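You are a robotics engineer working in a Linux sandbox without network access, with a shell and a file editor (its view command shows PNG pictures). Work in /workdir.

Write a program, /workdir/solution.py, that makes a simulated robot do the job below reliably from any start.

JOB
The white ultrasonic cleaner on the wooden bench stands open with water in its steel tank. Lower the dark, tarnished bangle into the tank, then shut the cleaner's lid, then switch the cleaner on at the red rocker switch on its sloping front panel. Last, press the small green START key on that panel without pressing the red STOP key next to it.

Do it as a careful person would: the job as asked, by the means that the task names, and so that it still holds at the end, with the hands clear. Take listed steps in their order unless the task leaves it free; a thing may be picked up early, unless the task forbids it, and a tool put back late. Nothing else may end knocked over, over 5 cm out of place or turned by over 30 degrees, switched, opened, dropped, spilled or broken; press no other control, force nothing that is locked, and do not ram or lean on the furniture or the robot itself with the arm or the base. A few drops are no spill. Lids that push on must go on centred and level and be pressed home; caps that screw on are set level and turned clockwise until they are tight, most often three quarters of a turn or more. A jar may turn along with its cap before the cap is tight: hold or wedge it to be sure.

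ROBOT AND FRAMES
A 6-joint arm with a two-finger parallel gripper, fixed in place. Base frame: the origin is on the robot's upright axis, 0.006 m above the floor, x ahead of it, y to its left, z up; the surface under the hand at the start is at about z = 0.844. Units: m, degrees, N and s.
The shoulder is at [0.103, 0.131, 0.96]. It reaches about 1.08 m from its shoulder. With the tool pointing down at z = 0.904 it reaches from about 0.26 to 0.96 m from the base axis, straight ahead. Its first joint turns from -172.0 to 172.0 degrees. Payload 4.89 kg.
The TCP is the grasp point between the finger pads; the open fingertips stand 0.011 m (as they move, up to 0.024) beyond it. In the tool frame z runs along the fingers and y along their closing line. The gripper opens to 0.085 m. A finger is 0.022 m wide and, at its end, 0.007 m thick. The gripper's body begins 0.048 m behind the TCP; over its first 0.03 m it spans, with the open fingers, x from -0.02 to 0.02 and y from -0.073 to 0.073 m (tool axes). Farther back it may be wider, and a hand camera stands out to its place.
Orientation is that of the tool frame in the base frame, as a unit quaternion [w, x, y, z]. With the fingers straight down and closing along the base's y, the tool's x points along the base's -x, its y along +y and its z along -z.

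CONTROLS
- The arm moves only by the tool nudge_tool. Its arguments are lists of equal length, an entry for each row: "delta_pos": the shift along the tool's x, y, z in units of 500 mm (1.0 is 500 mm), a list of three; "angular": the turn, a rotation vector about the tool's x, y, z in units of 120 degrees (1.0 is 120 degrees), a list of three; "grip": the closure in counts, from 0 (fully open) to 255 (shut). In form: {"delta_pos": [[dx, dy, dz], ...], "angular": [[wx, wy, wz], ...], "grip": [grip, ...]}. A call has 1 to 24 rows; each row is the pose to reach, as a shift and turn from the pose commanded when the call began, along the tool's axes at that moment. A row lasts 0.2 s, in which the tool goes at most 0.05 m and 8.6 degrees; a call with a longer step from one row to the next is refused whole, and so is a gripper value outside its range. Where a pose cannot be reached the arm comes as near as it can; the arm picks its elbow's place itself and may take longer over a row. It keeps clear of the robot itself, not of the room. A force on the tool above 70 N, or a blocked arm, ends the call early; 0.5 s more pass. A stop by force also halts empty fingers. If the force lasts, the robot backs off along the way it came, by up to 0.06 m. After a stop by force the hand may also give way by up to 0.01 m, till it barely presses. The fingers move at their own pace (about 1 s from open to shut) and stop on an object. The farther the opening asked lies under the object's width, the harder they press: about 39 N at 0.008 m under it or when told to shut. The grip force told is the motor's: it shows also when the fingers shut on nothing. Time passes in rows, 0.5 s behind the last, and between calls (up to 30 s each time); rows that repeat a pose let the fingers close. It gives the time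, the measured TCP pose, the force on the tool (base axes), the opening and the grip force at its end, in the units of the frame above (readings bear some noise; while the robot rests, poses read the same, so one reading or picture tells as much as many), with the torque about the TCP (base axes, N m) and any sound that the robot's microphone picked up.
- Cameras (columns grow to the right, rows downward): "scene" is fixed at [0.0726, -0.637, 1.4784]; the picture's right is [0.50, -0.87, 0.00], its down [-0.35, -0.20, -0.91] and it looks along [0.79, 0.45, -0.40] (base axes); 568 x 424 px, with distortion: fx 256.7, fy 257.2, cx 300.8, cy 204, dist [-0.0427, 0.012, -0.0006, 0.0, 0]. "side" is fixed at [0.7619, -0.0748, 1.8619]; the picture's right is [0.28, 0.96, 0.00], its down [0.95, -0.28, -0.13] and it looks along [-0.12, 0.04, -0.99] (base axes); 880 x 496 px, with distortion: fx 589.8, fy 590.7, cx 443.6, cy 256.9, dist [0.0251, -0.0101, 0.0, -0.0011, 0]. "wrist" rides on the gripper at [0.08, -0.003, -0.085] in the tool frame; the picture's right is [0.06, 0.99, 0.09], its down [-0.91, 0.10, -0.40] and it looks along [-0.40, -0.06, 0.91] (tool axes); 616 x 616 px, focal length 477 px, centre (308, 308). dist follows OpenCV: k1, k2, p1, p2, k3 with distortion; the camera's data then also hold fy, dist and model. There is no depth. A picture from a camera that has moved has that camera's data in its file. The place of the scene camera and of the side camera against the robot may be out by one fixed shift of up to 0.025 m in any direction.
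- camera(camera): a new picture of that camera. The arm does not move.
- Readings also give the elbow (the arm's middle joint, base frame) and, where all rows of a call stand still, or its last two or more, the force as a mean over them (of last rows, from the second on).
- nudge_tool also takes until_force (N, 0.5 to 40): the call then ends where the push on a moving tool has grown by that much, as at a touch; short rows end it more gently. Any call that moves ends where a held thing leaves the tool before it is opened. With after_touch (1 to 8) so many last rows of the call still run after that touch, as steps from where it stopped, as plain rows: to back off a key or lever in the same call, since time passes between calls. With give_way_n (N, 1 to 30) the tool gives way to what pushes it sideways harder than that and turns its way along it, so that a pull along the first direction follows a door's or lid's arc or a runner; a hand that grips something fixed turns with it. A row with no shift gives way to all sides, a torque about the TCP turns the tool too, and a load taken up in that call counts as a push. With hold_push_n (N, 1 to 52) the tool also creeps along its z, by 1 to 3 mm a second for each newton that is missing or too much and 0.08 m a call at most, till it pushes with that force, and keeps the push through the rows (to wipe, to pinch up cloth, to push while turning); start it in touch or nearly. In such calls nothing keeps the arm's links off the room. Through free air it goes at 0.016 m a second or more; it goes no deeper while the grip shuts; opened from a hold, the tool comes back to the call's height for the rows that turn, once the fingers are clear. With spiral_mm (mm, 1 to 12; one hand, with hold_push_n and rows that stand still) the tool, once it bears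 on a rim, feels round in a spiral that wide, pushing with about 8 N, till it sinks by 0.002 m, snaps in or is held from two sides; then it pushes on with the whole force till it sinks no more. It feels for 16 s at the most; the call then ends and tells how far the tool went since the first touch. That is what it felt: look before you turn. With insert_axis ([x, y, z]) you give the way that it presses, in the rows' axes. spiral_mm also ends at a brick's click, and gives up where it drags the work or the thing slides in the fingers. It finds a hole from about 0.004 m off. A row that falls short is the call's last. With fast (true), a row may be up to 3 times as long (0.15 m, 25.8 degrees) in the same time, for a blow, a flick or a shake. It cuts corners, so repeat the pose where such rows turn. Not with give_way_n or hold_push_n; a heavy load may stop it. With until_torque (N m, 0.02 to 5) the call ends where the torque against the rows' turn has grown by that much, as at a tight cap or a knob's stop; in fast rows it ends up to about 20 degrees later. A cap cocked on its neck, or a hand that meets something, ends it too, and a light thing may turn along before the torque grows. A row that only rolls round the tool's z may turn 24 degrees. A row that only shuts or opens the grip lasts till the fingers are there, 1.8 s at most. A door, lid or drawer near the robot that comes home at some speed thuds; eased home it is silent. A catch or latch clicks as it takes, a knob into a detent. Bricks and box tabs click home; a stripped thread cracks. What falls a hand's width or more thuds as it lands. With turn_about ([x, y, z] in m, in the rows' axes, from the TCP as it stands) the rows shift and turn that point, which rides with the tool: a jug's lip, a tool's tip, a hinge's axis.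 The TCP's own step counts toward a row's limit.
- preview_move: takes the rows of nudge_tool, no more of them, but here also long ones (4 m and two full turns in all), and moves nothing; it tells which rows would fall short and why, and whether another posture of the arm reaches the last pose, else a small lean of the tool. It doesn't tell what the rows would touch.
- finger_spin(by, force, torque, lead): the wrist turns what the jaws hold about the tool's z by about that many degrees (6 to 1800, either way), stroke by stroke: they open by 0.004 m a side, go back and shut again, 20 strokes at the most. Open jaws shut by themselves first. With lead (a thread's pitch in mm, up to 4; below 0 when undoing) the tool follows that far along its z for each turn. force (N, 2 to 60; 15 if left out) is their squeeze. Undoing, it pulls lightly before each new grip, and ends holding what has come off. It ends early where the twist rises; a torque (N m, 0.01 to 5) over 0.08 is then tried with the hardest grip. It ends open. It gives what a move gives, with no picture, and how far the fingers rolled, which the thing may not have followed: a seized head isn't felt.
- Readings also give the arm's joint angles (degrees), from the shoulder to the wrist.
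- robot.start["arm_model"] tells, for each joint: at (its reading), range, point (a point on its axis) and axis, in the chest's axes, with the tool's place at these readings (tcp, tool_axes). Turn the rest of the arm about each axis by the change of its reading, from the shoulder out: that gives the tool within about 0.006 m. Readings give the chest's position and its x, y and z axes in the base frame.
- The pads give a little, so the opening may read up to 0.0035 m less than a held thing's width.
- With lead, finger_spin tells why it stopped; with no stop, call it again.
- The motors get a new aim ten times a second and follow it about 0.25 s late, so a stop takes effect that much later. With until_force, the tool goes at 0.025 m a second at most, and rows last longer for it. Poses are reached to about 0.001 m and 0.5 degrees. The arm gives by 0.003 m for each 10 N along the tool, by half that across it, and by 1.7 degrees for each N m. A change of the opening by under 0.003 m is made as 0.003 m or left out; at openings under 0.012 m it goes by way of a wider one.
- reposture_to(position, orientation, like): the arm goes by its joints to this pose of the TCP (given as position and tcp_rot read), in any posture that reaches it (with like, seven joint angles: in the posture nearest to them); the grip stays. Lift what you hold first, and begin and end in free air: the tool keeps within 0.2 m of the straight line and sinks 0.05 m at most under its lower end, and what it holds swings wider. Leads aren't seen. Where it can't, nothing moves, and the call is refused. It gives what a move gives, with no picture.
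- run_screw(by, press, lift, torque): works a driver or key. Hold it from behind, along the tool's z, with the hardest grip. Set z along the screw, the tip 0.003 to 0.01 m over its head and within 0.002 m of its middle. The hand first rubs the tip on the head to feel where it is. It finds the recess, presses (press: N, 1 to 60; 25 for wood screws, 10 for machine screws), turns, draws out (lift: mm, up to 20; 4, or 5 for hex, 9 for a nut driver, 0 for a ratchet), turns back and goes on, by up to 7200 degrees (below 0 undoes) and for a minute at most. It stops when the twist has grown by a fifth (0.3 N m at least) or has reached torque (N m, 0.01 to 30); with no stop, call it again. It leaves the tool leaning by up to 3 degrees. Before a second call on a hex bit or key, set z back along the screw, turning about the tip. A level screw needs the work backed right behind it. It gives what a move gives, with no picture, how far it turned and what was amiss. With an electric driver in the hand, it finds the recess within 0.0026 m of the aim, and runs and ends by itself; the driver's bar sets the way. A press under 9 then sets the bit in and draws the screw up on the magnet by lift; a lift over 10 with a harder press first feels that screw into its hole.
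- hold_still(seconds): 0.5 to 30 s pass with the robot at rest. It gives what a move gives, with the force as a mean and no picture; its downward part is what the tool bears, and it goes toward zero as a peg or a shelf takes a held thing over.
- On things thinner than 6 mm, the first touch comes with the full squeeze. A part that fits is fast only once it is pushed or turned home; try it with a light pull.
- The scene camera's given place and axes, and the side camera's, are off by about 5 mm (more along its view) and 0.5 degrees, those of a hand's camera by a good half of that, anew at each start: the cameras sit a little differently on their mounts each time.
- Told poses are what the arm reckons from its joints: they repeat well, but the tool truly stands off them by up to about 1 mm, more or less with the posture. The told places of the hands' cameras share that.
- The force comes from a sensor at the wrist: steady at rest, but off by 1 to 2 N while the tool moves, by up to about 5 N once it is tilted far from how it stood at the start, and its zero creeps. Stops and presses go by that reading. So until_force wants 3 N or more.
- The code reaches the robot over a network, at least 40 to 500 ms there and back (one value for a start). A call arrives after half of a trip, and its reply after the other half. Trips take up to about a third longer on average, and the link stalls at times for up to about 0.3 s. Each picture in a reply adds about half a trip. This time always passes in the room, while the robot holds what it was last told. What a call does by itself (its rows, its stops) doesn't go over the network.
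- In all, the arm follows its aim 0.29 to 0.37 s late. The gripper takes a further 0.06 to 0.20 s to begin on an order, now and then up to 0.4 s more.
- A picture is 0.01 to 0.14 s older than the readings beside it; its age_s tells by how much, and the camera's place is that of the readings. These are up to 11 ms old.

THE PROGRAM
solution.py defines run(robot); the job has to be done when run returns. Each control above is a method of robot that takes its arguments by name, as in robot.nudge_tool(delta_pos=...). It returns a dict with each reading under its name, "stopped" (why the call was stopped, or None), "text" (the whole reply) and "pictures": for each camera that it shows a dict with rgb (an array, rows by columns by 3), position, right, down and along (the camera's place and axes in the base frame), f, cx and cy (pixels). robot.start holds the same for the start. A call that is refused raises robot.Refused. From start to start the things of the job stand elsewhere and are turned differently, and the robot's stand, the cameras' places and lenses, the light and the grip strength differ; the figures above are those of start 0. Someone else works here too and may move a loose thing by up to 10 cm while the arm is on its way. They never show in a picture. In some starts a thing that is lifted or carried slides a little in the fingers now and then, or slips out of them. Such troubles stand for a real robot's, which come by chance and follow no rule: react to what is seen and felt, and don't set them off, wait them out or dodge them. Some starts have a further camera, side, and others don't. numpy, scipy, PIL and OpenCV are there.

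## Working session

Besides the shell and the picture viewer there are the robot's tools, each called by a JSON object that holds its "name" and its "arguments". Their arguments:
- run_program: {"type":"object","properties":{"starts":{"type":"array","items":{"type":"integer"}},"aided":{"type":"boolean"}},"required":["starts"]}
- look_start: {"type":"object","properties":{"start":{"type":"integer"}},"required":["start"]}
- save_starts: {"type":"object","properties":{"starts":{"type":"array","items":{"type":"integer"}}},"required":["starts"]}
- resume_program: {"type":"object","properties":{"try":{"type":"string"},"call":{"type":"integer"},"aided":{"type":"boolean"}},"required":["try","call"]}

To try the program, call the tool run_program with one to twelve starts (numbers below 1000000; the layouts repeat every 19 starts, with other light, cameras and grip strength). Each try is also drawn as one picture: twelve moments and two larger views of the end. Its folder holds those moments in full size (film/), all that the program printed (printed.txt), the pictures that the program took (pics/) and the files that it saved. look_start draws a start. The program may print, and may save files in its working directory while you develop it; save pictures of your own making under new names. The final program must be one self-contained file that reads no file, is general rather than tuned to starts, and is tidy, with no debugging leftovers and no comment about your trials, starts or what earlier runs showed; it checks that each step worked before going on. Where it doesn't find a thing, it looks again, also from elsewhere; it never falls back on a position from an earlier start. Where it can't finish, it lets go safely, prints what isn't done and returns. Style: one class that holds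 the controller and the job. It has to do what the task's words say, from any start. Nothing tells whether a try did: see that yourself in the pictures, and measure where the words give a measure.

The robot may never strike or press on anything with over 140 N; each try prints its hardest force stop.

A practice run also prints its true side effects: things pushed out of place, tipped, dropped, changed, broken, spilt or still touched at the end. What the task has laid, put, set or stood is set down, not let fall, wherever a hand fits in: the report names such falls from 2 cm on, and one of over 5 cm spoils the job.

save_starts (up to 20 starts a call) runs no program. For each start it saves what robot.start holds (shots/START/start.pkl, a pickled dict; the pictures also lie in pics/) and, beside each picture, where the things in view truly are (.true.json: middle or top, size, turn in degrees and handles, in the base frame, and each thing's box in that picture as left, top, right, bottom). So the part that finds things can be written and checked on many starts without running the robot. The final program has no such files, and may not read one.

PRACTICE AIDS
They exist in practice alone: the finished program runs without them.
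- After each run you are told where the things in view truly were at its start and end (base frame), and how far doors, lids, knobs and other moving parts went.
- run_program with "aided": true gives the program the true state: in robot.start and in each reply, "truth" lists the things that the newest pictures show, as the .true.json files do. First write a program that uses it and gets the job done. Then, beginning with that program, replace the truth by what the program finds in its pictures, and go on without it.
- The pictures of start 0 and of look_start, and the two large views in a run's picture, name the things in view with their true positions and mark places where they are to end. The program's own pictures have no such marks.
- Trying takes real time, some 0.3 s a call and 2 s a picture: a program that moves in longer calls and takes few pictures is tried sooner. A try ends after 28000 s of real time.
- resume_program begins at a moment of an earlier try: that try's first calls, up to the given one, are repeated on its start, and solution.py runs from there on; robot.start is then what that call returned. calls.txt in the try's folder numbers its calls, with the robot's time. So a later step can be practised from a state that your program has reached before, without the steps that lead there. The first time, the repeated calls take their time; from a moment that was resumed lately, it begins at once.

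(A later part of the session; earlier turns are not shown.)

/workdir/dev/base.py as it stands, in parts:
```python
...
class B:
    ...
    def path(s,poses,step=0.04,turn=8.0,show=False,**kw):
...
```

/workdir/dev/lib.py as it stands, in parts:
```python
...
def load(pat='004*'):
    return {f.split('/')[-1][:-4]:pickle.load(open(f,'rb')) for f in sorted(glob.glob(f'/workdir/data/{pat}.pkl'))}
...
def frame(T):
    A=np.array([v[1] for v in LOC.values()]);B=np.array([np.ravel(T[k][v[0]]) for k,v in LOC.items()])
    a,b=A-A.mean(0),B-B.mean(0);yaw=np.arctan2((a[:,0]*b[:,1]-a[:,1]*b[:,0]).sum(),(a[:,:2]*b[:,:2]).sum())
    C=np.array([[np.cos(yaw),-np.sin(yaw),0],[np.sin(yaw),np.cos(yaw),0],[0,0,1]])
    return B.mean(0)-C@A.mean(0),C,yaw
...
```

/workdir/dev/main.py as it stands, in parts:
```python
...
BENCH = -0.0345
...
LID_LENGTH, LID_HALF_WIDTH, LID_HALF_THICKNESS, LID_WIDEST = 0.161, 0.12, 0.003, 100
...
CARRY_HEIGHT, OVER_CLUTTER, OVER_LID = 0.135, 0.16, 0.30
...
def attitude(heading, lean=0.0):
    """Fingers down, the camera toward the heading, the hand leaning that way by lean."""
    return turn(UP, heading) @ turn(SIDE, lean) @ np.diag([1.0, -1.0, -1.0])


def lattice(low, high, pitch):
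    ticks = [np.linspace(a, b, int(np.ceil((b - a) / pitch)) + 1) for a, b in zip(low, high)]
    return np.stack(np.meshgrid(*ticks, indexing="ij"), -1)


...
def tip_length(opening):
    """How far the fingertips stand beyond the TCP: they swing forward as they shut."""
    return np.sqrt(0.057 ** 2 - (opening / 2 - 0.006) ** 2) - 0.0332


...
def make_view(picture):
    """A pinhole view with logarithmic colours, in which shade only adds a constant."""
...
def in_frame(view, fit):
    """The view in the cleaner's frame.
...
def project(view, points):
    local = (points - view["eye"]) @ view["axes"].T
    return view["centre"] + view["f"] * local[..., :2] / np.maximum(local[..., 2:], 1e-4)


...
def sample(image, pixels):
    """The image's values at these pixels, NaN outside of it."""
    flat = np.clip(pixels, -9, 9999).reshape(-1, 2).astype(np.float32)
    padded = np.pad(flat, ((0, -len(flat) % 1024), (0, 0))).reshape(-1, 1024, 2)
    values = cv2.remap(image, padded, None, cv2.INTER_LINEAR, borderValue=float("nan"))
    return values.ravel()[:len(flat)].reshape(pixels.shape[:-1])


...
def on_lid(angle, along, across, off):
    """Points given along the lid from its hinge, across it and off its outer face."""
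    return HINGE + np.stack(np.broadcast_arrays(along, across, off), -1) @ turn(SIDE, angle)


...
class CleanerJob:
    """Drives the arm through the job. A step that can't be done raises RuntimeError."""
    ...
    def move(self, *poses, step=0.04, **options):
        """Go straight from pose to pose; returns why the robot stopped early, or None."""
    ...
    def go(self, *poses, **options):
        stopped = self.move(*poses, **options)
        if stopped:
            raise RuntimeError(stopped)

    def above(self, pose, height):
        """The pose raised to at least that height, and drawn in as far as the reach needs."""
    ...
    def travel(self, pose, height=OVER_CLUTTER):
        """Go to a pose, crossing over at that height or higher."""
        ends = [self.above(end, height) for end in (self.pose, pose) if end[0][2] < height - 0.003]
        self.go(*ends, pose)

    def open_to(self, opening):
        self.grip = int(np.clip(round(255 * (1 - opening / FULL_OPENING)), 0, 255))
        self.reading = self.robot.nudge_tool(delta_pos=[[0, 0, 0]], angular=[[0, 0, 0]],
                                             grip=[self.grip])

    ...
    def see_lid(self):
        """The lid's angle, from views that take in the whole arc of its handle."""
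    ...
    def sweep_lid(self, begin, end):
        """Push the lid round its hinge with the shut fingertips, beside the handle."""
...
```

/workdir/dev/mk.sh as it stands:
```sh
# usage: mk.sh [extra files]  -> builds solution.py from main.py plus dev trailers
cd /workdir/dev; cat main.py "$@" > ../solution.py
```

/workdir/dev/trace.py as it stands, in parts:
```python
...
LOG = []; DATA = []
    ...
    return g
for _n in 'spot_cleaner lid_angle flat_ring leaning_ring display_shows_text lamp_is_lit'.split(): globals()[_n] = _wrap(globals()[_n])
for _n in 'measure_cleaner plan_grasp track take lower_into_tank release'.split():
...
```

```bash
cd /workdir && sed -n 420,1000p dev/main.py
```

```text
        if not wood.any():
            continue
        light, green, blue = (c - np.median(c[wood]) for c in (light, green, blue))
        seen |= shown
        bare |= (abs(green) < 0.13) & (abs(blue) < 0.25) & (light > -0.9)
        glassy &= ~shown | ((green > 0.08) & (light > -0.7))
    clouds = []
    for mask, height in ((seen & ~bare, 0.05), (seen & ~bare & glassy, 0.155)):
        mask = cv2.morphologyEx(np.uint8(mask), cv2.MORPH_OPEN, np.ones((3, 3), np.uint8)) > 0
        clouds.append(np.concatenate([floor[mask] + z * UP for z in np.arange(height, 0, -0.01)]))
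    return clouds


# ---------------------------------------------------------------- the controller and the job

class CleanerJob:
    """Drives the arm through the job. A step that can't be done raises RuntimeError."""

    def __init__(self, robot):
        self.robot = robot
        self.reading = robot.start
        self.fit = np.zeros(10)
        self.grip = 0
        self.cleaner = None
        self.held_width = None

    def run(self):
        steps = [("find the cleaner", self.find_cleaner),
                 ("lower the bangle into the tank", self.load_bangle),
                 ("shut the lid", self.shut_lid),
                 ("switch the cleaner on", self.switch_on),
                 ("press START", self.press_start)]
        for index, (_, step) in enumerate(steps):
            try:
                step()
            except (RuntimeError, self.robot.Refused) as trouble:
                print(f"Stopped: {trouble}.")
                print("Not done: " + ", ".join(name for name, _ in steps[index:]) + ".")
                self.withdraw()
                return
        print("Done: the bangle is in the tank, the lid is shut and the cleaner is running.")

    # ------------------------------------------------------------ the arm

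    def from_base(self, point):
        return (np.asarray(point) - self.fit[:3]) @ turn(UP, self.fit[3])

    @property
    def pose(self):
        rotation = Rotation.from_quat(np.roll(self.reading["tcp_rot"], -1)).as_matrix()
        return self.from_base(self.reading["position"]), turn(UP, -self.fit[3]) @ rotation

    @property
    def hub(self):
        """Where the axes of the first two joints meet."""
        return self.from_base(self.robot.start["chest position"] + HUB_AHEAD * FRONT)

    def posture(self, pose):
        """The arm at a pose: its last joint's angle, its reach to spare, and its links."""
        (position, rotation), hub = pose, self.hub
        wrist = position - WRIST_TO_TCP * rotation[:, 2]
        x, y, _ = wrist - hub
        bearing = np.arctan2(y, x) - np.arcsin(min(WRIST_ASIDE / np.hypot(x, y), 1))
        left = turn(UP, np.degrees(bearing)) @ SIDE
        roll = np.degrees(np.arctan2(left @ rotation[:, 0], left @ rotation[:, 1]))
        cuff = wrist - WRIST_LINK * unit(np.cross(rotation[:, 2], left)) - WRIST_ASIDE * left
        span = np.linalg.norm(cuff - hub)
        rise = np.arccos(min((UPPER_ARM ** 2 + span ** 2 - FOREARM ** 2)
                             / (2 * UPPER_ARM * span), 1))
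        elbow = hub + UPPER_ARM * turn(left, -np.degrees(rise)) @ unit(cuff - hub)
        links = ((hub + 0.14 * left, elbow + 0.14 * left, 0.06),
                 (elbow + 0.15 * left, elbow, 0.06),
                 (elbow, cuff, 0.045),
                 (cuff - 0.01 * left, cuff + 0.145 * left, 0.045),
                 (cuff + WRIST_ASIDE * left, wrist, 0.045))
        return roll, UPPER_ARM + FOREARM - span, links

    def reaches(self, pose):
        roll, spare, _ = self.posture(pose)
        return abs(roll) < ROLL_LIMIT and spare > 0.012

    def rows_between(self, begin, end, step):
        """Poses along a straight line, rolling the way round that the last joint allows."""
        cross = np.cross(begin[1][:, 2], end[1][:, 2])
        swing = np.degrees(np.arctan2(np.linalg.norm(cross), begin[1][:, 2] @ end[1][:, 2]))
        rest = (turn(unit(cross), swing) @ begin[1]).T @ end[1]
        twist = np.degrees(np.arctan2(rest[1, 0], rest[0, 0]))
        twist += 360 * round((self.posture(end)[0] - self.posture(begin)[0] - twist) / 360)
        count = int(max(np.linalg.norm(end[0] - begin[0]) / step, np.hypot(swing, twist) / 7.5))
        return [(begin[0] + t * (end[0] - begin[0]),
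                 turn(unit(cross), t * swing) @ begin[1] @ turn(UP, t * twist))
                for t in np.linspace(0, 1, count + 2)[1:]]

    def move(self, *poses, step=0.04, **options):
        """Go straight from pose to pose; returns why the robot stopped early, or None."""
        rows = [row for begin, end in zip((self.pose,) + poses, poses)
                for row in self.rows_between(begin, end, step)]
        for first in range(0, len(rows), 24):
            batch = rows[first:first + 24]
            position, rotation = self.pose
            self.reading = self.robot.nudge_tool(
                delta_pos=[((p - position) @ rotation / 0.5).tolist() for p, _ in batch],
                angular=[(Rotation.from_matrix(rotation.T @ r).as_rotvec(degrees=True)
                          / 120).tolist() for _, r in batch],
                grip=[self.grip] * len(batch), **options)
            if self.reading["stopped"]:
                return self.reading["stopped"]
            if np.linalg.norm(self.pose[0] - batch[-1][0]) > 0.009 and not options:
                return "the arm fell short of its aim"
        return None

    def shift(self, by, **options):
        position, rotation = self.pose
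        return self.move((position + by, rotation), **options)

    def go(self, *poses, **options):
        stopped = self.move(*poses, **options)
        if stopped:
            raise RuntimeError(stopped)

    def above(self, pose, height):
        """The pose raised to at least that height, and drawn in as far as the reach needs."""
        position = np.append(pose[0][:2], max(pose[0][2], height))
        inward = unit((self.hub - position) * (1, 1, 0))
        for distance in np.arange(0, 0.3, 0.01):
            if self.posture((position + distance * inward, pose[1]))[1] > 0.012:
                break
        return position + distance * inward, pose[1]

    def travel(self, pose, height=OVER_CLUTTER):
        """Go to a pose, crossing over at that height or higher."""
        ends = [self.above(end, height) for end in (self.pose, pose) if end[0][2] < height - 0.003]
        self.go(*ends, pose)

    def open_to(self, opening):
        self.grip = int(np.clip(round(255 * (1 - opening / FULL_OPENING)), 0, 255))
        self.reading = self.robot.nudge_tool(delta_pos=[[0, 0, 0]], angular=[[0, 0, 0]],
                                             grip=[self.grip])

    def holding(self):
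        return (self.held_width is not None and self.reading["grasp_force"] > 8
                and self.reading["grip_width"] > max(self.held_width - 0.005, 0.001))

    def withdraw(self):
        """Set down what is held on whatever is under it, and lift the hand clear."""
        try:
            if self.holding():
                self.shift((BENCH - self.pose[0][2]) * UP, step=0.004, until_force=4)
                self.open_to(self.held_width + 0.02)
            self.move(self.above(self.pose, OVER_CLUTTER))
        except self.robot.Refused as trouble:
            print(f"The hand could not be lifted clear: {trouble}.")

    # ------------------------------------------------------------ the camera

    def viewpoint(self, target, distance, heading, lean):
        """A pose that shows the target, tipped toward the robot as far as the reach needs."""
        axis = np.cross(UP, unit((self.hub - target) * (1, 1, 0)))
        for tip, swerve in itertools.product(range(0, 50, 3), (0, -20, 20)):
            rotation = turn(axis, tip) @ attitude(heading + swerve, lean)
            pose = target - rotation @ (CAMERA_AT + distance * CAMERA_AIM), rotation
            if self.reaches(pose) and self.posture(pose)[1] > 0.03:
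                return pose
        return None

    def picture(self):
        return make_view(self.robot.camera(camera="wrist")["pictures"]["wrist"])

    def view(self):
        return without_hand(in_frame(self.picture(), self.fit), self.pose,
                            self.reading["grip_width"])

    def look(self, target, distance, *attitudes):
        """Views of the target, one for each heading and lean that can be reached."""
        views = []
        for heading, lean in attitudes:
            pose = self.viewpoint(np.asarray(target), distance, heading, lean)
            if pose is not None:
                self.travel(pose)
                views.append(self.view())
        return views

    # ------------------------------------------------------------ finding the cleaner

    def find_cleaner(self):
        height = SEARCH_LEVEL + 0.43
        for reach, bearing, heading in SEARCH_LOOKS:
            self.fit = np.zeros(10)
            target = turn(UP, bearing) @ (reach, 0, SEARCH_LEVEL)
            pose = self.viewpoint(target, 0.53, bearing + heading, -18)
            if pose is None:
                continue
            self.travel(self.above(pose, height), height)
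            view = self.picture()
            fit = spot_cleaner(view, SEARCH_LEVEL)
            if fit is not None and self.measure_cleaner(view, fit):
                return
        raise RuntimeError("the cleaner's panel is nowhere to be seen")

    def measure_cleaner(self, first_view, fit):
        """See the panel from several sides, which also tells how the camera truly sits."""
        self.fit = fit
        sightings = [(first_view, find_marks(in_frame(first_view, fit), 0.005))]
        for distance, heading, lean in ((0.32, -150, -15), (0.28, -80, -20),
                                        (0.26, -70, 15), (0.26, -5, 15)):
            pose = self.viewpoint(PANEL_MIDDLE, distance, heading, lean)
            if pose is None:
                continue
            self.travel(pose, OVER_LID if self.pose[0][0] < 0.08 else 0.12)
            view = self.picture()
            marks = find_marks(in_frame(view, self.fit), 0.012)
            if len(marks) >= 3:
                sightings.append((view, marks))
                self.fit, misfit = fit_cleaner(sightings, self.fit)
                if misfit > 2:
                    return False
        return len(sightings) >= 3

    # ------------------------------------------------------------ the bangle

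    def load_bangle(self):
        angle = self.clear_lid()
        self.cleaner = cKDTree(np.concatenate([cleaner_points(), lid_points(angle)]))
        near, set_down = None, False
        for _ in range(12):
            ring, views = self.find_bangle(near)
            near = ring[0]
            if in_tank(near) and set_down:
                return
            grasp = self.plan_grasp(ring, views)
            if grasp is None and in_tank(near):
                print("The bangle slipped into the tank and can't be taken up again.")
                return
            if grasp is not None and self.take(ring, grasp):
                set_down = self.lower_into_tank(grasp)
                near = self.release(grasp)
        raise RuntimeError("the bangle could not be carried into the tank")

    def find_bangle(self, near):
        """The bangle's ring and the views that show it; looks round if it isn't near."""
        places = [(0.25, -0.04), (0.12, -0.03), (0.0, 0.0), (0.25, 0.17), (0.27, -0.22),
                  (0.42, -0.04), (0.08, 0.22), (0.1, -0.2), (0.42, 0.2), (0.45, -0.28)]
        places = ([] if near is None else [tuple(near[:2])]) + places
        second_looks = 3
        while places:
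            target = np.append(places.pop(0), BENCH / 2)
            ring, views = self.inspect(target)
            if ring is None:
                continue
            if np.linalg.norm((ring[0] - target)[:2]) < 0.07 or not second_looks:
                return ring, views
            second_looks -= 1
            places.insert(0, tuple(ring[0][:2]))
        raise RuntimeError("the bangle is nowhere to be seen")

    def inspect(self, target):
        """Look for the bangle round one place: lying flat, or else at any slant."""
        if target[0] < 0.06:
            target = np.array([0.005, target[1], 0.0])
            distance, first, more = 0.43, ((-50, -12), (-5, 0)), ((-90, 5), (-90, -35))
        else:
            distance, first, more = 0.36, ((-70, -5), (-10, -12)), ((-10, 12), (-90, -38))
        views = self.look(target, distance, *first)
        if not views:
            return None, views
        flat_score, flat = flat_ring(views, target, 0.2)
        if flat_score > 0.85:
            return flat, views
        views += self.look(target, distance, *more)
        flat_score, flat = flat_ring(views[-2:], target, 0.2)
        score, ring = leaning_ring(views, target, 0.13)
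        if flat_score > max(0.65, score - 0.04):
            return flat, views[-2:]
        return (ring if score > 0.5 else None), views

    def grasps(self, ring):
        """Ways to take the ring, across it or by its wall, each with how awkward it is."""
        centre, axis = ring
        cross = np.cross(UP, axis)
        slant = turn(unit(cross), np.degrees(np.arccos(min(axis[2], 1))))
        for heading, lean, aside, spare in itertools.product(
                range(0, 360, 10), (0, 10, TANK_LEAN, 25, -12, -24, -40, -60),
                (0, -RING_MIDDLE, RING_MIDDLE), (0.002, 0.009)):
            rotation = slant @ attitude(heading, lean)
            if rotation[2, 2] > -np.cos(np.radians(38)):
                continue
            width, opening = ((RING_OUTER - RING_INNER, 0.03) if aside
                              else (2 * RING_OUTER, FULL_OPENING))
            depth = (tip_length(width) + 0.011 * abs(np.tan(np.radians(lean)))
                     + (spare - RING_HALF_HEIGHT) / np.cos(np.radians(lean)))
            offset = np.array([0, aside, depth])
            yield {"pose": (centre - rotation @ offset, rotation), "offset": offset,
                   "width": width, "opening": opening,
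                   "cost": max(lean / 60, -lean / 30) + 1.5 * bool(aside) + 80 * spare}

    def plan_grasp(self, ring, views):
        """The grasp that keeps the hand and the arm best clear of everything, or None."""
        low, tall = (cKDTree(points) for points in clutter_points(views, ring[0]))
        tank_roll = self.posture((np.zeros(3), attitude(0, TANK_LEAN)))[0]
        best, least = None, np.inf
        for grasp in sorted(self.grasps(ring), key=lambda g: g["cost"]):
            position, rotation = grasp["pose"]
            roll, _, links = self.posture(grasp["pose"])
            cost = grasp["cost"] + abs(roll - tank_roll) / 400
            hover = position - 0.05 * rotation[:, 2], rotation
            if cost >= least or not (self.reaches(grasp["pose"]) and self.reaches(hover)):
                continue
            hand = position + hand_points(grasp["opening"]) @ rotation.T
            arm_gap = min(self.cleaner.query(np.linspace(a, b, 20), distance_upper_bound=0.1)[0]
                          .min() - radius for a, b, radius in links)
            hand_gap, low_gap, tall_gap = (
                tree.query(hand, distance_upper_bound=bound)[0].min()
                for tree, bound in ((self.cleaner, 0.02), (low, 0.02), (tall, 0.09)))
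            if arm_gap < 0.008 or hand_gap < 0.004:
                continue
            gaps = [(arm_gap, 0.04, 2), (hand_gap, 0.02, 2)]
            if not over_cleaner(ring[0]):
                gaps += [(low_gap, 0.02, 5), (tall_gap, 0.09, 5)]
            cost += sum(weight * max(0, 1 - gap / ample) ** 2 for gap, ample, weight in gaps)
            if cost < least:
                best, least = grasp, cost
        return best

    def track(self, ring):
        """Where the ring is now, or None if it has been moved away."""
        score, seen = refine_ring([self.view()], ring, False, 0.005)
        stays = np.linalg.norm(seen[0] - ring[0]) < 0.008
        return seen if stays and score > (0.5 if ring[1][2] == 1 else 0.3) else None

    def take(self, ring, grasp):
        """Close in on the ring, looking again on the way, and grip it; False if that fails."""
        rotation, width = grasp["pose"][1], grasp["width"]
        ahead = rotation[:, 2]

        def short_of(distance):
            return ring[0] - rotation @ grasp["offset"] - distance * ahead, rotation

        self.open_to(grasp["opening"])
        hover = short_of(0.05)
        self.travel(hover)
        for distance in (0.024, 0.0):
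            ring = self.track(ring)
            if ring is None or self.move(short_of(distance), step=0.004, until_force=4):
                break
        else:
            if self.track(ring) is not None:
                if ring[1][2] == 1:
                    self.feel_for_ground(grasp)
                self.held_width = width
                self.open_to(width - 0.014)
                if self.holding() and self.reading["grip_width"] < width + 0.007:
                    return True
                self.held_width = None
                self.open_to(grasp["opening"])
        self.go(hover, step=0.02)
        return False

    def feel_for_ground(self, grasp):
        """Touch what the ring lies on, so that the fingers take all of its height."""
        pose = self.pose
        swing = tip_length(grasp["width"]) - tip_length(grasp["opening"])
        if self.shift(-0.02 * UP, step=0.002, until_force=4):
            self.shift(-(swing + 0.0015) * pose[1][:, 2], step=0.004, until_force=10)
        else:
            self.go(pose)

    def lower_into_tank(self, grasp):
        """Carry the bangle over and lower it till it bears on the tank's floor."""
        position, rotation = self.pose
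        leaning = attitude(0, TANK_LEAN)
        floor = -leaning @ (grasp["offset"] * SIDE) / 2
        way = [(position - 0.05 * rotation[:, 2], rotation)]
        if not in_tank(position):
            way.append(self.above(way[0], CARRY_HEIGHT))
            if rotation[0, 0] < np.cos(np.radians(40)):
                way.append(self.above((way[-1][0], attitude(-25)), CARRY_HEIGHT))
            way.append((floor + CARRY_HEIGHT * UP, leaning))
        if self.move(way[0], step=0.02) or (way[1:] and self.move(*way[1:], step=0.03)):
            return False
        if not self.holding() or self.move((floor + 0.05 * UP, leaning), until_force=8):
            return False
        touch = self.move((floor + 0.006 * UP, leaning), step=0.002, until_force=9)
        return bool(touch) and (self.holding() or self.pose[0][2] < 0.032)

    def release(self, grasp):
        """Let go and draw the hand back; returns where the bangle should be."""
        if self.holding() and self.pose[0][2] > 0.052:
            raise RuntimeError("the way into the tank is blocked")
        position, rotation = self.pose
        self.held_width = None
        self.open_to(grasp["opening"])
        if position[2] < 0.07:
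            self.go((position - 0.05 * rotation[:, 2], rotation), step=0.015)
        self.go(self.above(self.pose, OVER_CLUTTER))
        self.open_to(FULL_OPENING)
        return position + rotation @ grasp["offset"]

    # ------------------------------------------------------------ the lid

    def see_lid(self):
        """The lid's angle, from views that take in the whole arc of its handle."""
        views = []
        for pair in (((-5, -5), (-90, 5)), ((-60, -18), (-120, 15))):
            views += self.look((-0.04, 0.0, 0.16), 0.32, *pair)
            angle = lid_angle(views) if views else None
            if angle is not None:
                return angle
        raise RuntimeError("the lid's handle is nowhere to be seen")

    def sweep_lid(self, begin, end):
        """Push the lid round its hinge with the shut fingertips, beside the handle."""
        side = np.sign(begin - end)
        rotation = attitude(-90)
        arc = [(on_lid(angle, 0.143, -0.08, side * LID_HALF_THICKNESS)
                + (-side * 0.008, 0, tip_length(0)), rotation)
               for angle in np.linspace(begin, end, int(abs(begin - end) / 5) + 2)]
        self.open_to(0)
        self.travel(self.above(arc[0], OVER_LID), OVER_LID)
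        self.go(self.above(arc[0], arc[0][0][2] + 0.03))
        if not self.move(arc[0], until_force=5):
            self.move(*arc[1:], step=0.02, until_force=30)

    def clear_lid(self):
        """Make sure that the lid stands open far enough for the hand; returns its angle."""
        for _ in range(3):
            angle = self.see_lid()
            if angle > 85:
                return angle
            if angle < 45:
                break
            self.open_lid(angle)
        raise RuntimeError("the lid doesn't stand open")

    def open_lid(self, angle):
        raise RuntimeError("the lid doesn't stand open")

    def shut_lid(self):
        begin = LID_WIDEST + 8
        home = HINGE[2] + LID_HALF_THICKNESS + tip_length(0)
        for force in (7, 18, 35):
            self.sweep_lid(begin, 3)
            self.shift((home - 0.008 - 0.0003 * force - self.pose[0][2]) * UP,
                       step=0.001, until_force=force)
            felt_home = abs(self.pose[0][2] - home) < 0.005
            self.go(self.above(self.pose, OVER_LID))
            angle = self.see_lid()
            if angle < (4 if felt_home else 1.5):
                return
            begin = angle + 10
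        raise RuntimeError("the lid doesn't shut")

    # ------------------------------------------------------------ the panel

    def panel_shows(self, sign):
        """Whether the sign holds in a view that is known to show the whole panel."""
        for heading, lean in ((-5, 8), (-40, 12), (-80, -5)):
            for view in self.look(PANEL_MIDDLE, 0.28, (heading, lean)):
                marks = find_marks(view, 0.003)
                corners = np.array([(0.094, -0.07, 0.02), (0.094, 0.04, 0.02)])
                clear = np.isfinite(sample(view["light"], project(view, np.linspace(*corners))))
                if {"start", "stop"} <= set(marks) and clear.all():
                    return sign(view)
        raise RuntimeError("the panel can't be read")

    def press(self, spot, sign):
        """Press a spot with the shut fingertips' rear edge, harder till the sign shows."""
        rotation = attitude(0)
        touching = spot + (0.011, 0, tip_length(0))
        self.open_to(0)
        for force in (12, 24, 40):
            self.travel((touching + 0.025 * PANEL_OUT, rotation))
            if not self.move((touching + 0.004 * PANEL_OUT, rotation), until_force=force):
                self.move((touching - (0.012 + 0.0003 * force) * PANEL_OUT, rotation),
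                          step=0.0012, until_force=force)
            self.go((touching + 0.025 * PANEL_OUT, rotation))
            if self.panel_shows(sign):
                return True
        return False

    def switch_on(self):
        if not (self.panel_shows(display_shows_text)
                or self.press(ROCKER_ON_END, display_shows_text)):
            raise RuntimeError("the display stays blank after the rocker was pressed")

    def press_start(self):
        if not self.press(START_TOP, lamp_is_lit):
            raise RuntimeError("the lamp stays dark after START was pressed")


def run(robot):
    CleanerJob(robot).run()
```

View /workdir/viz/a.jpg

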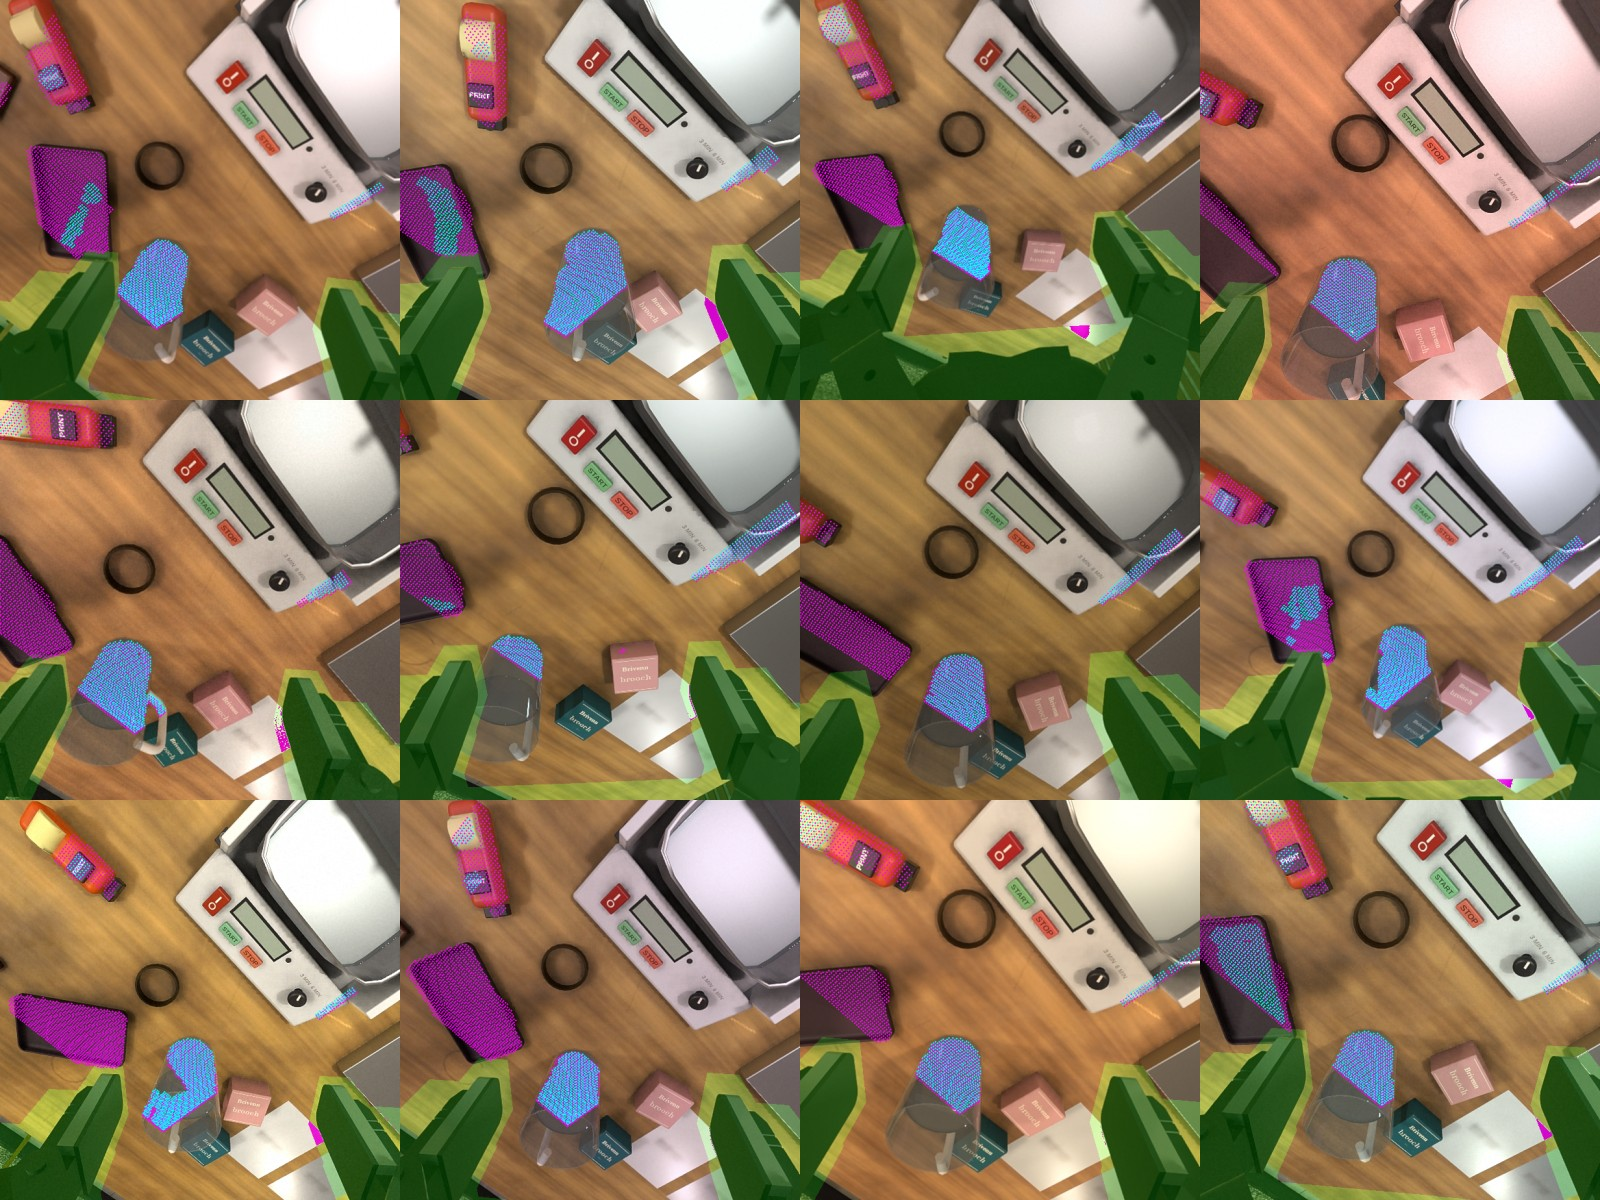

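```bash
cd /workdir && cat dev/lib.py dev/t3.py dev/mont.py; ls runs | tail -30
```

```text
import pickle,glob,numpy as np,cv2
np.set_printoptions(precision=4,suppress=True,linewidth=200)
def load(pat='004*'):
    return {f.split('/')[-1][:-4]:pickle.load(open(f,'rb')) for f in sorted(glob.glob(f'/workdir/data/{pat}.pkl'))}
LOC={'ultrasonic cleaner lid':('pivot',(-0.0837,0,0.0798)),'cleaner tank':('top',(0,0,0)),'ultrasonic cleaner start key':('handles',(0.1392,-0.048,0.0043)),'ultrasonic cleaner stop key':('handles',(0.1392,-0.004,0.0043)),'ultrasonic cleaner power switch':('handles',(0.1257,-0.092,0.0136))}
def frame(T):
    A=np.array([v[1] for v in LOC.values()]);B=np.array([np.ravel(T[k][v[0]]) for k,v in LOC.items()])
    a,b=A-A.mean(0),B-B.mean(0);yaw=np.arctan2((a[:,0]*b[:,1]-a[:,1]*b[:,0]).sum(),(a[:,:2]*b[:,:2]).sum())
    C=np.array([[np.cos(yaw),-np.sin(yaw),0],[np.sin(yaw),np.cos(yaw),0],[0,0,1]])
    return B.mean(0)-C@A.mean(0),C,yaw
def proj(pic,P):
    d=np.asarray(P)-pic['position'];z=d@pic['along']
    return np.stack([pic['cx']+pic['f']*(d@pic['right'])/z,pic['cy']+pic['f']*(d@pic['down'])/z],-1)-0.5
def samp(pic,P):
    uv=proj(pic,P).astype(np.float32);return cv2.remap(pic['rgb'],uv[...,0],uv[...,1],cv2.INTER_LINEAR)
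def grid(ims,n):
    ims=list(ims)
    while len(ims)%n: ims.append(np.zeros_like(ims[0]))
    return np.vstack([np.hstack(ims[i:i+n]) for i in range(0,len(ims),n)])
def save(name,im): cv2.imwrite('/workdir/viz/'+name,im[...,::-1] if im.ndim==3 else im,[1,90])
from lib import *
from main import *
import time
D=load();ims=[]
for k,L in D.items():
    o,C,yaw=frame(L[1]['T']);tr=np.r_[o,np.degrees(yaw),np.zeros(6)]
    sg=[(v,find_marks(in_frame(v,tr),0.009)) for v in [make_view(d['pic']) for d in L[:5]]];f,_=fit_cleaner(sg,tr)
    F=turn(UP,f[3]);V={};TT={}
    for d in L:
        if d['tag'] not in V: V[d['tag']]=without_hand(in_frame(make_view(d['pic']),f),((d['p']-f[:3])@F,F.T@d['R']),0.085 if d['w']==0 else 0.07 if d['tag']=='grip' else 0);TT[d['tag']]=(np.array(d['T']['bangle']['centre'])-o)@C if 'bangle' in d['T'] else None
    t=time.time();s,r=flat_ring([V['a'],V['hi']],np.array([0.25,-0.04,0]),0.2);t=time.time()-t
    out=[round(s,2),np.round(1000*(r[0]-TT['hi'])[:2]),round(t,1)]
    for tag in('hover','grip','in1'):
        s2,r2=refine_ring([V[tag]],(TT[tag]+[0.003,0.003,0],UP),False,0.005);out+=[tag,round(s2,2),np.round(1000*(r2[0]-TT[tag])[:2])]
    print(k,*out,'lid',L[1]['T']['ultrasonic cleaner lid']['now'],lid_angle([V['survey']]),lid_angle([V['top']]))
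    lo,ta=clutter_points([V['a'],V['b'],V['hi']],r[0])
    im=L[1]['pic']['rgb'].copy();im[np.isnan(V['a']['light'])]+=np.uint8([0,50,0])
    for P,c in((lo,(255,0,255)),(ta,(0,255,255))):
        for p in project(V['a'],P[P[:,2]<BENCH+0.0101]): cv2.circle(im,tuple(np.int32(p)),1,c,-1)
    ims.append(cv2.resize(im,(400,400),interpolation=cv2.INTER_AREA))
save('a.jpg',grid(ims,4))
import main
for ri,ro,hh in ((0.032,0.035,0.009),(0.033,0.035,0.009),(0.031,0.035,0.009),(0.0325,0.0348,0.009),(0.032,0.035,0.008)):
    main.RING_INNER,main.RING_OUTER,main.RING_HALF_HEIGHT,main.RING_MIDDLE=ri,ro,hh,(ri+ro)/2
    r1=refine_ring([V['hover'],V['hi'],V['b']],r,True)[1]
    print(ri,ro,hh,[round(ring_scores([V[t]],r1[0][None],r1[1][None],0.0003)[0],2) for t in('a','b','hi','hover')],r1)
import sys,cv2,numpy as np,os
out,n,h=sys.argv[1],int(sys.argv[2]),int(sys.argv[3]);ims=[]
for f in sys.argv[4:]:
    im=cv2.imread(f);im=cv2.resize(im,(int(im.shape[1]*h/im.shape[0]),h),interpolation=cv2.INTER_AREA if h<im.shape[0] else cv2.INTER_CUBIC)
    cv2.putText(im,f.split('/')[1]+' '+os.path.basename(f)[:-4],(4,16),0,0.5,(0,255,255),1);ims.append(im)
rows=[np.hstack(ims[i:i+n]) for i in range(0,len(ims),n)];w=max(r.shape[1] for r in rows)
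cv2.imwrite(out,np.vstack([np.pad(r,((0,0),(0,w-r.shape[1]),(0,0))) for r in rows]),[1,90])
002_start5
003_start5
004_start0
004_start1
004_start11
004_start12
004_start15
004_start18
004_start2
004_start3
004_start4
004_start6
004_start7
004_start8
```

```bash
cd /workdir/dev && cat > t4.py <<'E'
from lib import *
from main import *
D=load()
for k,L in D.items():
    o,C,yaw=frame(L[1]['T']);tr=np.r_[o,np.degrees(yaw),np.zeros(6)]
    T=L[1]['T']
    if k.endswith('t0'): print(list(T))
    v=in_frame(make_view(L[1]['pic']),tr)
    wood=(v['blue']<-0.3)&(v['green']>v['blue']+0.1)
    m=[np.median(v[c][wood]) for c in('light','green','blue')]
    out=[]
    for n in T:
        if 'jug' in n or 'tray' in n:
            c=(np.array(T[n]['centre'])-o)@C;c[2]=BENCH
            P=lattice(c-(0.025,0.025,0),c+(0.025,0.025,0),0.003)
            out+=[n[-4:]]+[np.round(np.nanpercentile(sample(v[ch],project(v,P))-mm,[10,90]),2) for ch,mm in zip(('light','green','blue'),m)]
    print(k,np.round(m,2),*out)
E
python3 t4.py
```

```text
['bangle', 'cleaner tank', 'ultrasonic cleaner lid', 'ultrasonic cleaner power switch', 'ultrasonic cleaner start key', 'ultrasonic cleaner stop key', 'foil press lever', 'foil press power switch', 'ultrasonic cleaner timer dial', 'water jug', 'pricing gun print key', 'pricing gun', 'jewellery tray', 'brooch box', 'foil press ram']
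004_start0 [ 4.67 -0.33 -0.77]  jug [-0.24 -0.14] [0.16 0.21] [0.44 0.55] tray [-0.66 -0.5 ] [0.05 0.09] [0.49 0.53]
004_start1 [ 4.83 -0.26 -0.65]  jug [-0.36 -0.29] [0.18 0.24] [0.45 0.57] tray [-0.72 -0.61] [0.07 0.11] [0.48 0.5 ]
004_start11 [ 4.67 -0.27 -0.68]  jug [-0.32 -0.21] [0.13 0.2 ] [0.38 0.51] tray [-0.77 -0.63] [0.01 0.05] [0.45 0.48]
004_start12 [ 4.84 -0.45 -0.76]  jug [-0.38 -0.25] [0.17 0.23] [0.37 0.47] tray [-0.79 -0.72] [0.04 0.08] [0.38 0.42]
004_start15 [ 4.8  -0.35 -0.79]  jug [-0.31 -0.2 ] [0.11 0.27] [0.27 0.6 ] tray [-0.78 -0.7 ] [0.08 0.12] [0.52 0.56]
004_start18 [ 4.76 -0.28 -0.78]  jug [-0.29 -0.24] [0.22 0.26] [0.59 0.7 ] tray [-0.74 -0.68] [0.03 0.07] [0.61 0.63]
004_start2 [ 4.59 -0.27 -0.79]  jug [-0.32 -0.23] [0.14 0.19] [0.47 0.59] tray [-0.73 -0.62] [-0.02  0.02] [0.51 0.53]
004_start3 [ 4.79 -0.27 -0.67]  jug [-0.37 -0.28] [0.17 0.22] [0.51 0.59] tray [-0.65 -0.43] [0.07 0.1 ] [0.56 0.58]
004_start4 [ 4.83 -0.27 -0.83]  jug [-0.25 -0.16] [0.18 0.24] [0.57 0.69] tray [-0.72 -0.66] [0.   0.04] [0.57 0.6 ]
004_start6 [ 4.67 -0.31 -0.7 ]  jug [-0.28 -0.2 ] [0.14 0.2 ] [0.45 0.57] tray [-0.69 -0.57] [0.03 0.07] [0.5  0.53]
004_start7 [ 4.78 -0.36 -0.84]  jug [-0.32 -0.21] [0.19 0.25] [0.44 0.55] tray [-0.73 -0.66] [0.01 0.05] [0.46 0.49]
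004_start8 [ 4.75 -0.26 -0.69]  jug [-0.23 -0.12] [0.21 0.27] [0.48 0.59] tray [-0.64 -0.53] [0.1  0.13] [0.55 0.57]
```

{"name": "save_starts", "arguments": {"starts": [19,20,21,22,23,24,25,26,27,28,29,30,31,32,33,34,35,36,37,38]}}

```text
shots/19: start.pkl, pics/000_scene.true.json, pics/000_wrist.true.json, pics/000_side.true.json
shots/20: start.pkl, pics/000_scene.true.json, pics/000_wrist.true.json, pics/000_side.true.json
shots/21: start.pkl, pics/000_scene.true.json, pics/000_wrist.true.json, pics/000_side.true.json
shots/22: start.pkl, pics/000_scene.true.json, pics/000_wrist.true.json, pics/000_side.true.json
shots/23: start.pkl, pics/000_scene.true.json, pics/000_wrist.true.json, pics/000_side.true.json
shots/24: start.pkl, pics/000_scene.true.json, pics/000_wrist.true.json, pics/000_side.true.json
shots/25: start.pkl, pics/000_scene.true.json, pics/000_wrist.true.json, pics/000_side.true.json
shots/26: start.pkl, pics/000_scene.true.json, pics/000_wrist.true.json, pics/000_side.true.json
shots/27: start.pkl, pics/000_scene.true.json, pics/000_wrist.true.json, pics/000_side.true.json
shots/28: start.pkl, pics/000_scene.true.json, pics/000_wrist.true.json, pics/000_side.true.json
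shots/29: start.pkl, pics/000_scene.true.json, pics/000_wrist.true.json, pics/000_side.true.json
shots/30: start.pkl, pics/000_scene.true.json, pics/000_wrist.true.json, pics/000_side.true.json
shots/31: start.pkl, pics/000_scene.true.json, pics/000_wrist.true.json, pics/000_side.true.json
shots/32: start.pkl, pics/000_scene.true.json, pics/000_wrist.true.json, pics/000_side.true.json
shots/33: start.pkl, pics/000_scene.true.json, pics/000_wrist.true.json, pics/000_side.true.json
shots/34: start.pkl, pics/000_scene.true.json, pics/000_wrist.true.json, pics/000_side.true.json
shots/35: start.pkl, pics/000_scene.true.json, pics/000_wrist.true.json, pics/000_side.true.json
shots/36: start.pkl, pics/000_scene.true.json, pics/000_wrist.true.json, pics/000_side.true.json
shots/37: start.pkl, pics/000_scene.true.json, pics/000_wrist.true.json, pics/000_side.true.json
shots/38: start.pkl, pics/000_scene.true.json, pics/000_wrist.true.json, pics/000_side.true.json
```

```bash
cd /workdir && python3 - <<'E'
import json,glob,os,sys
sys.path.insert(0,'dev')
import numpy as np
from lib import frame
for s in range(0,39):
    T={}
    for f in glob.glob(f'shots/{s}/**/*.true.json',recursive=True):
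        t=json.load(open(f))
        for x in (t['things'] if isinstance(t,dict) else t): T[x['name']]=x
    if not T: continue
    try:
        o,C,yaw=frame(T)
        print(s,T['ultrasonic cleaner lid']['now'],T['ultrasonic cleaner power switch']['now'],T['ultrasonic cleaner timer dial']['now'],np.round(o,3),round(np.degrees(yaw)),np.round((np.array(T['bangle']['centre'])-o)@C,3),T['bangle'].get('size'))
    except Exception as e: print(s,'err',e)
E
```

```text
0 err 'ultrasonic cleaner timer dial'
1 err 'ultrasonic cleaner timer dial'
2 err 'ultrasonic cleaner timer dial'
3 err 'ultrasonic cleaner timer dial'
4 err 'ultrasonic cleaner timer dial'
5 err 'ultrasonic cleaner timer dial'
6 err 'ultrasonic cleaner timer dial'
7 err 'ultrasonic cleaner timer dial'
8 err 'ultrasonic cleaner timer dial'
9 err 'ultrasonic cleaner timer dial'
10 err 'ultrasonic cleaner timer dial'
11 err 'ultrasonic cleaner timer dial'
12 err 'ultrasonic cleaner timer dial'
13 err 'ultrasonic cleaner timer dial'
14 err 'ultrasonic cleaner timer dial'
15 err 'ultrasonic cleaner timer dial'
16 err 'ultrasonic cleaner timer dial'
17 err 'ultrasonic cleaner timer dial'
18 err 'ultrasonic cleaner timer dial'
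19 err 'ultrasonic cleaner timer dial'
20 err 'ultrasonic cleaner timer dial'
21 err 'ultrasonic cleaner timer dial'
22 err 'ultrasonic cleaner timer dial'
23 err 'ultrasonic cleaner timer dial'
24 err 'ultrasonic cleaner timer dial'
25 err 'ultrasonic cleaner timer dial'
26 err 'ultrasonic cleaner timer dial'
27 err 'ultrasonic cleaner timer dial'
28 err 'ultrasonic cleaner timer dial'
29 err 'ultrasonic cleaner timer dial'
30 err 'ultrasonic cleaner timer dial'
31 err 'ultrasonic cleaner timer dial'
32 err 'ultrasonic cleaner timer dial'
33 err 'ultrasonic cleaner timer dial'
34 err 'ultrasonic cleaner timer dial'
35 err 'ultrasonic cleaner timer dial'
36 err 'ultrasonic cleaner timer dial'
37 err 'ultrasonic cleaner timer dial'
38 err 'ultrasonic cleaner timer dial'
```

```bash
cd /workdir && python3 - <<'E'
import json,glob,os,sys
sys.path.insert(0,'dev')
import numpy as np
from lib import frame
for s in range(0,39):
    T={}
    for f in glob.glob(f'shots/{s}/**/*.true.json',recursive=True):
        t=json.load(open(f))
        for x in (t['things'] if isinstance(t,dict) else t): T[x['name']]=x
    try:
        o,C,yaw=frame(T)
        print(s,T['ultrasonic cleaner lid']['now'],T['ultrasonic cleaner power switch']['now'],np.round(o,3),round(np.degrees(yaw)),np.round((np.array(T['bangle']['centre'])-o)@C,3))
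    except Exception as e: print(s,'err',e)
E
```

```text
0 100.0 -7.0 [0.718 0.029 0.878] -42 [ 0.275 -0.066 -0.025]
1 88.6 -7.0 [0.705 0.048 0.879] -40 [ 0.268 -0.048 -0.026]
2 90.3 -7.0 [0.738 0.05  0.88 ] -41 [ 0.212 -0.056 -0.025]
3 100.0 -7.0 [0.682 0.023 0.879] -43 [ 0.235 -0.059 -0.026]
4 94.1 -7.0 [0.635 0.059 0.879] -40 [ 0.278 -0.064 -0.025]
5 89.2 -7.0 [ 0.664 -0.067  0.881] -51 [ 0.248 -0.031 -0.025]
6 100.0 -7.0 [ 0.633 -0.075  0.88 ] -50 [ 0.244 -0.072 -0.025]
7 94.2 -7.0 [0.718 0.009 0.882] -45 [ 0.208 -0.063 -0.026]
8 88.6 -7.0 [0.645 0.067 0.894] -38 [ 0.225 -0.065 -0.026]
9 100.0 -7.0 [0.684 0.01  0.889] -40 [ 0.216 -0.063 -0.025]
10 91.2 -7.0 [0.653 0.034 0.874] -40 [ 0.212 -0.057 -0.025]
11 91.2 -7.0 [ 0.643 -0.088  0.891] -51 [ 0.233 -0.051 -0.025]
12 98.0 -7.0 [0.702 0.036 0.89 ] -38 [ 0.204 -0.065 -0.025]
13 90.6 -7.0 [ 0.658 -0.073  0.88 ] -50 [ 0.213 -0.077 -0.025]
14 96.3 -7.0 [0.699 0.066 0.891] -40 [ 0.242 -0.036 -0.025]
15 88.4 -7.0 [ 0.721 -0.029  0.89 ] -45 [ 0.275 -0.05  -0.026]
16 89.5 -7.0 [ 0.731 -0.018  0.892] -46 [ 0.218 -0.063 -0.025]
17 92.6 -7.0 [ 0.664 -0.018  0.887] -44 [ 0.254 -0.046 -0.025]
18 91.6 -7.0 [0.701 0.055 0.884] -39 [ 0.21  -0.047 -0.025]
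19 100.0 -7.0 [0.718 0.029 0.878] -42 [ 0.276 -0.067 -0.025]
20 88.6 -7.0 [0.705 0.048 0.879] -40 [ 0.267 -0.047 -0.026]
21 90.3 -7.0 [0.738 0.05  0.88 ] -41 [ 0.212 -0.056 -0.025]
22 100.0 -7.0 [0.682 0.023 0.879] -43 [ 0.235 -0.059 -0.026]
23 94.1 -7.0 [0.635 0.059 0.879] -40 [ 0.278 -0.064 -0.025]
24 89.2 -7.0 [ 0.664 -0.067  0.881] -51 [ 0.248 -0.031 -0.025]
25 100.0 -7.0 [ 0.633 -0.075  0.88 ] -50 [ 0.244 -0.072 -0.025]
26 94.2 -7.0 [0.718 0.01  0.882] -45 [ 0.208 -0.064 -0.026]
27 88.6 -7.0 [0.645 0.066 0.894] -38 [ 0.225 -0.064 -0.026]
28 100.0 -7.0 [0.684 0.01  0.889] -40 [ 0.216 -0.063 -0.025]
29 91.2 -7.0 [0.653 0.034 0.874] -40 [ 0.212 -0.057 -0.025]
30 91.2 -7.0 [ 0.643 -0.088  0.891] -51 [ 0.233 -0.051 -0.025]
31 98.0 -7.0 [0.702 0.036 0.89 ] -38 [ 0.204 -0.065 -0.025]
32 90.6 -7.0 [ 0.658 -0.073  0.88 ] -50 [ 0.213 -0.077 -0.025]
33 96.3 -7.0 [0.699 0.066 0.891] -40 [ 0.242 -0.036 -0.025]
34 88.4 -7.0 [ 0.721 -0.029  0.89 ] -45 [ 0.275 -0.05  -0.026]
35 89.5 -7.0 [ 0.731 -0.018  0.892] -46 [ 0.218 -0.063 -0.025]
36 92.6 -7.0 [ 0.664 -0.018  0.887] -44 [ 0.254 -0.046 -0.025]
37 91.6 -7.0 [0.701 0.055 0.884] -39 [ 0.21  -0.047 -0.025]
38 100.0 -7.0 [0.718 0.029 0.878] -42 [ 0.275 -0.066 -0.025]
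```

```bash
cd /workdir/dev && python3 - <<'E'
s=open('main.py').read()
def rep(a,b):
    global s
    assert s.count(a)==1,(s.count(a),a)
    s=s.replace(a,b)
rep("glassy &= ~shown | ((green > 0.08) & (light > -0.7))","glassy &= ~shown | ((blue > 0.15) & (green > 0.27 * blue) & (light > -0.55))")
rep("if flat_score > 0.85:","if flat_score > 0.74:")
rep("if flat_score > max(0.65, score - 0.04):","if flat_score > max(0.55, score - 0.04):")
rep("score > (0.5 if ring[1][2] == 1 else 0.3) else None","score > 0.35 else None")
a=s.index("    def sweep_lid");b=s.index("    def shut_lid")
s=s[:a]+'''    def sweep_lid(self, begin, end):
        """Push the lid round its hinge with the shut fingertips, beside the handle."""
        angles = np.linspace(begin, end, int(abs(begin - end) / 5) + 2)
        if end < begin:
            along, off, to_tcp = 0.143, LID_HALF_THICKNESS, (-0.008, 0, tip_length(0))
        else:
            along, off, to_tcp = LID_LENGTH, -LID_HALF_THICKNESS, (0.008, 0, tip_length(0) - 0.014)
        arc = [(on_lid(angle, along, -0.08, off) + to_tcp, attitude(-90)) for angle in angles]
        self.open_to(0)
        self.travel(self.above(arc[0], arc[0][0][2] + 0.03), OVER_LID)
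        if not self.move(arc[0], until_force=5):
            self.move(*arc[1:], step=0.02, until_force=30)

    def clear_lid(self):
        """Make sure that the lid stands open far enough for the hand; returns its angle."""
        for _ in range(3):
            angle = self.see_lid()
            if angle > 85:
                return angle
            if angle < 30:
                break
            self.sweep_lid(angle - 10, LID_WIDEST - 4)
            self.go(self.above(self.pose, OVER_LID))
        raise RuntimeError("the lid doesn't stand open")

'''+s[b:]
open('main.py','w').write(s)
E
sed -i "s/for _n in 'spot_cleaner lid_angle/for _n in 'spot_cleaner lid_angle/" trace.py
cat >> trace.py <<'E'
_track = CleanerJob.track
_rr = refine_ring
def refine_ring(views, ring, free, spread=0.004):
    r = _rr(views, ring, free, spread)
    if spread != 0.004: LOG.append('   track score %.2f d=%s' % (r[0], np.round(1000 * (r[1][0] - ring[0]), 1)))
    return r
E
cd /workdir; sh dev/mk.sh trace.py; python3 -c "import solution"
```

```text
(no output)
```

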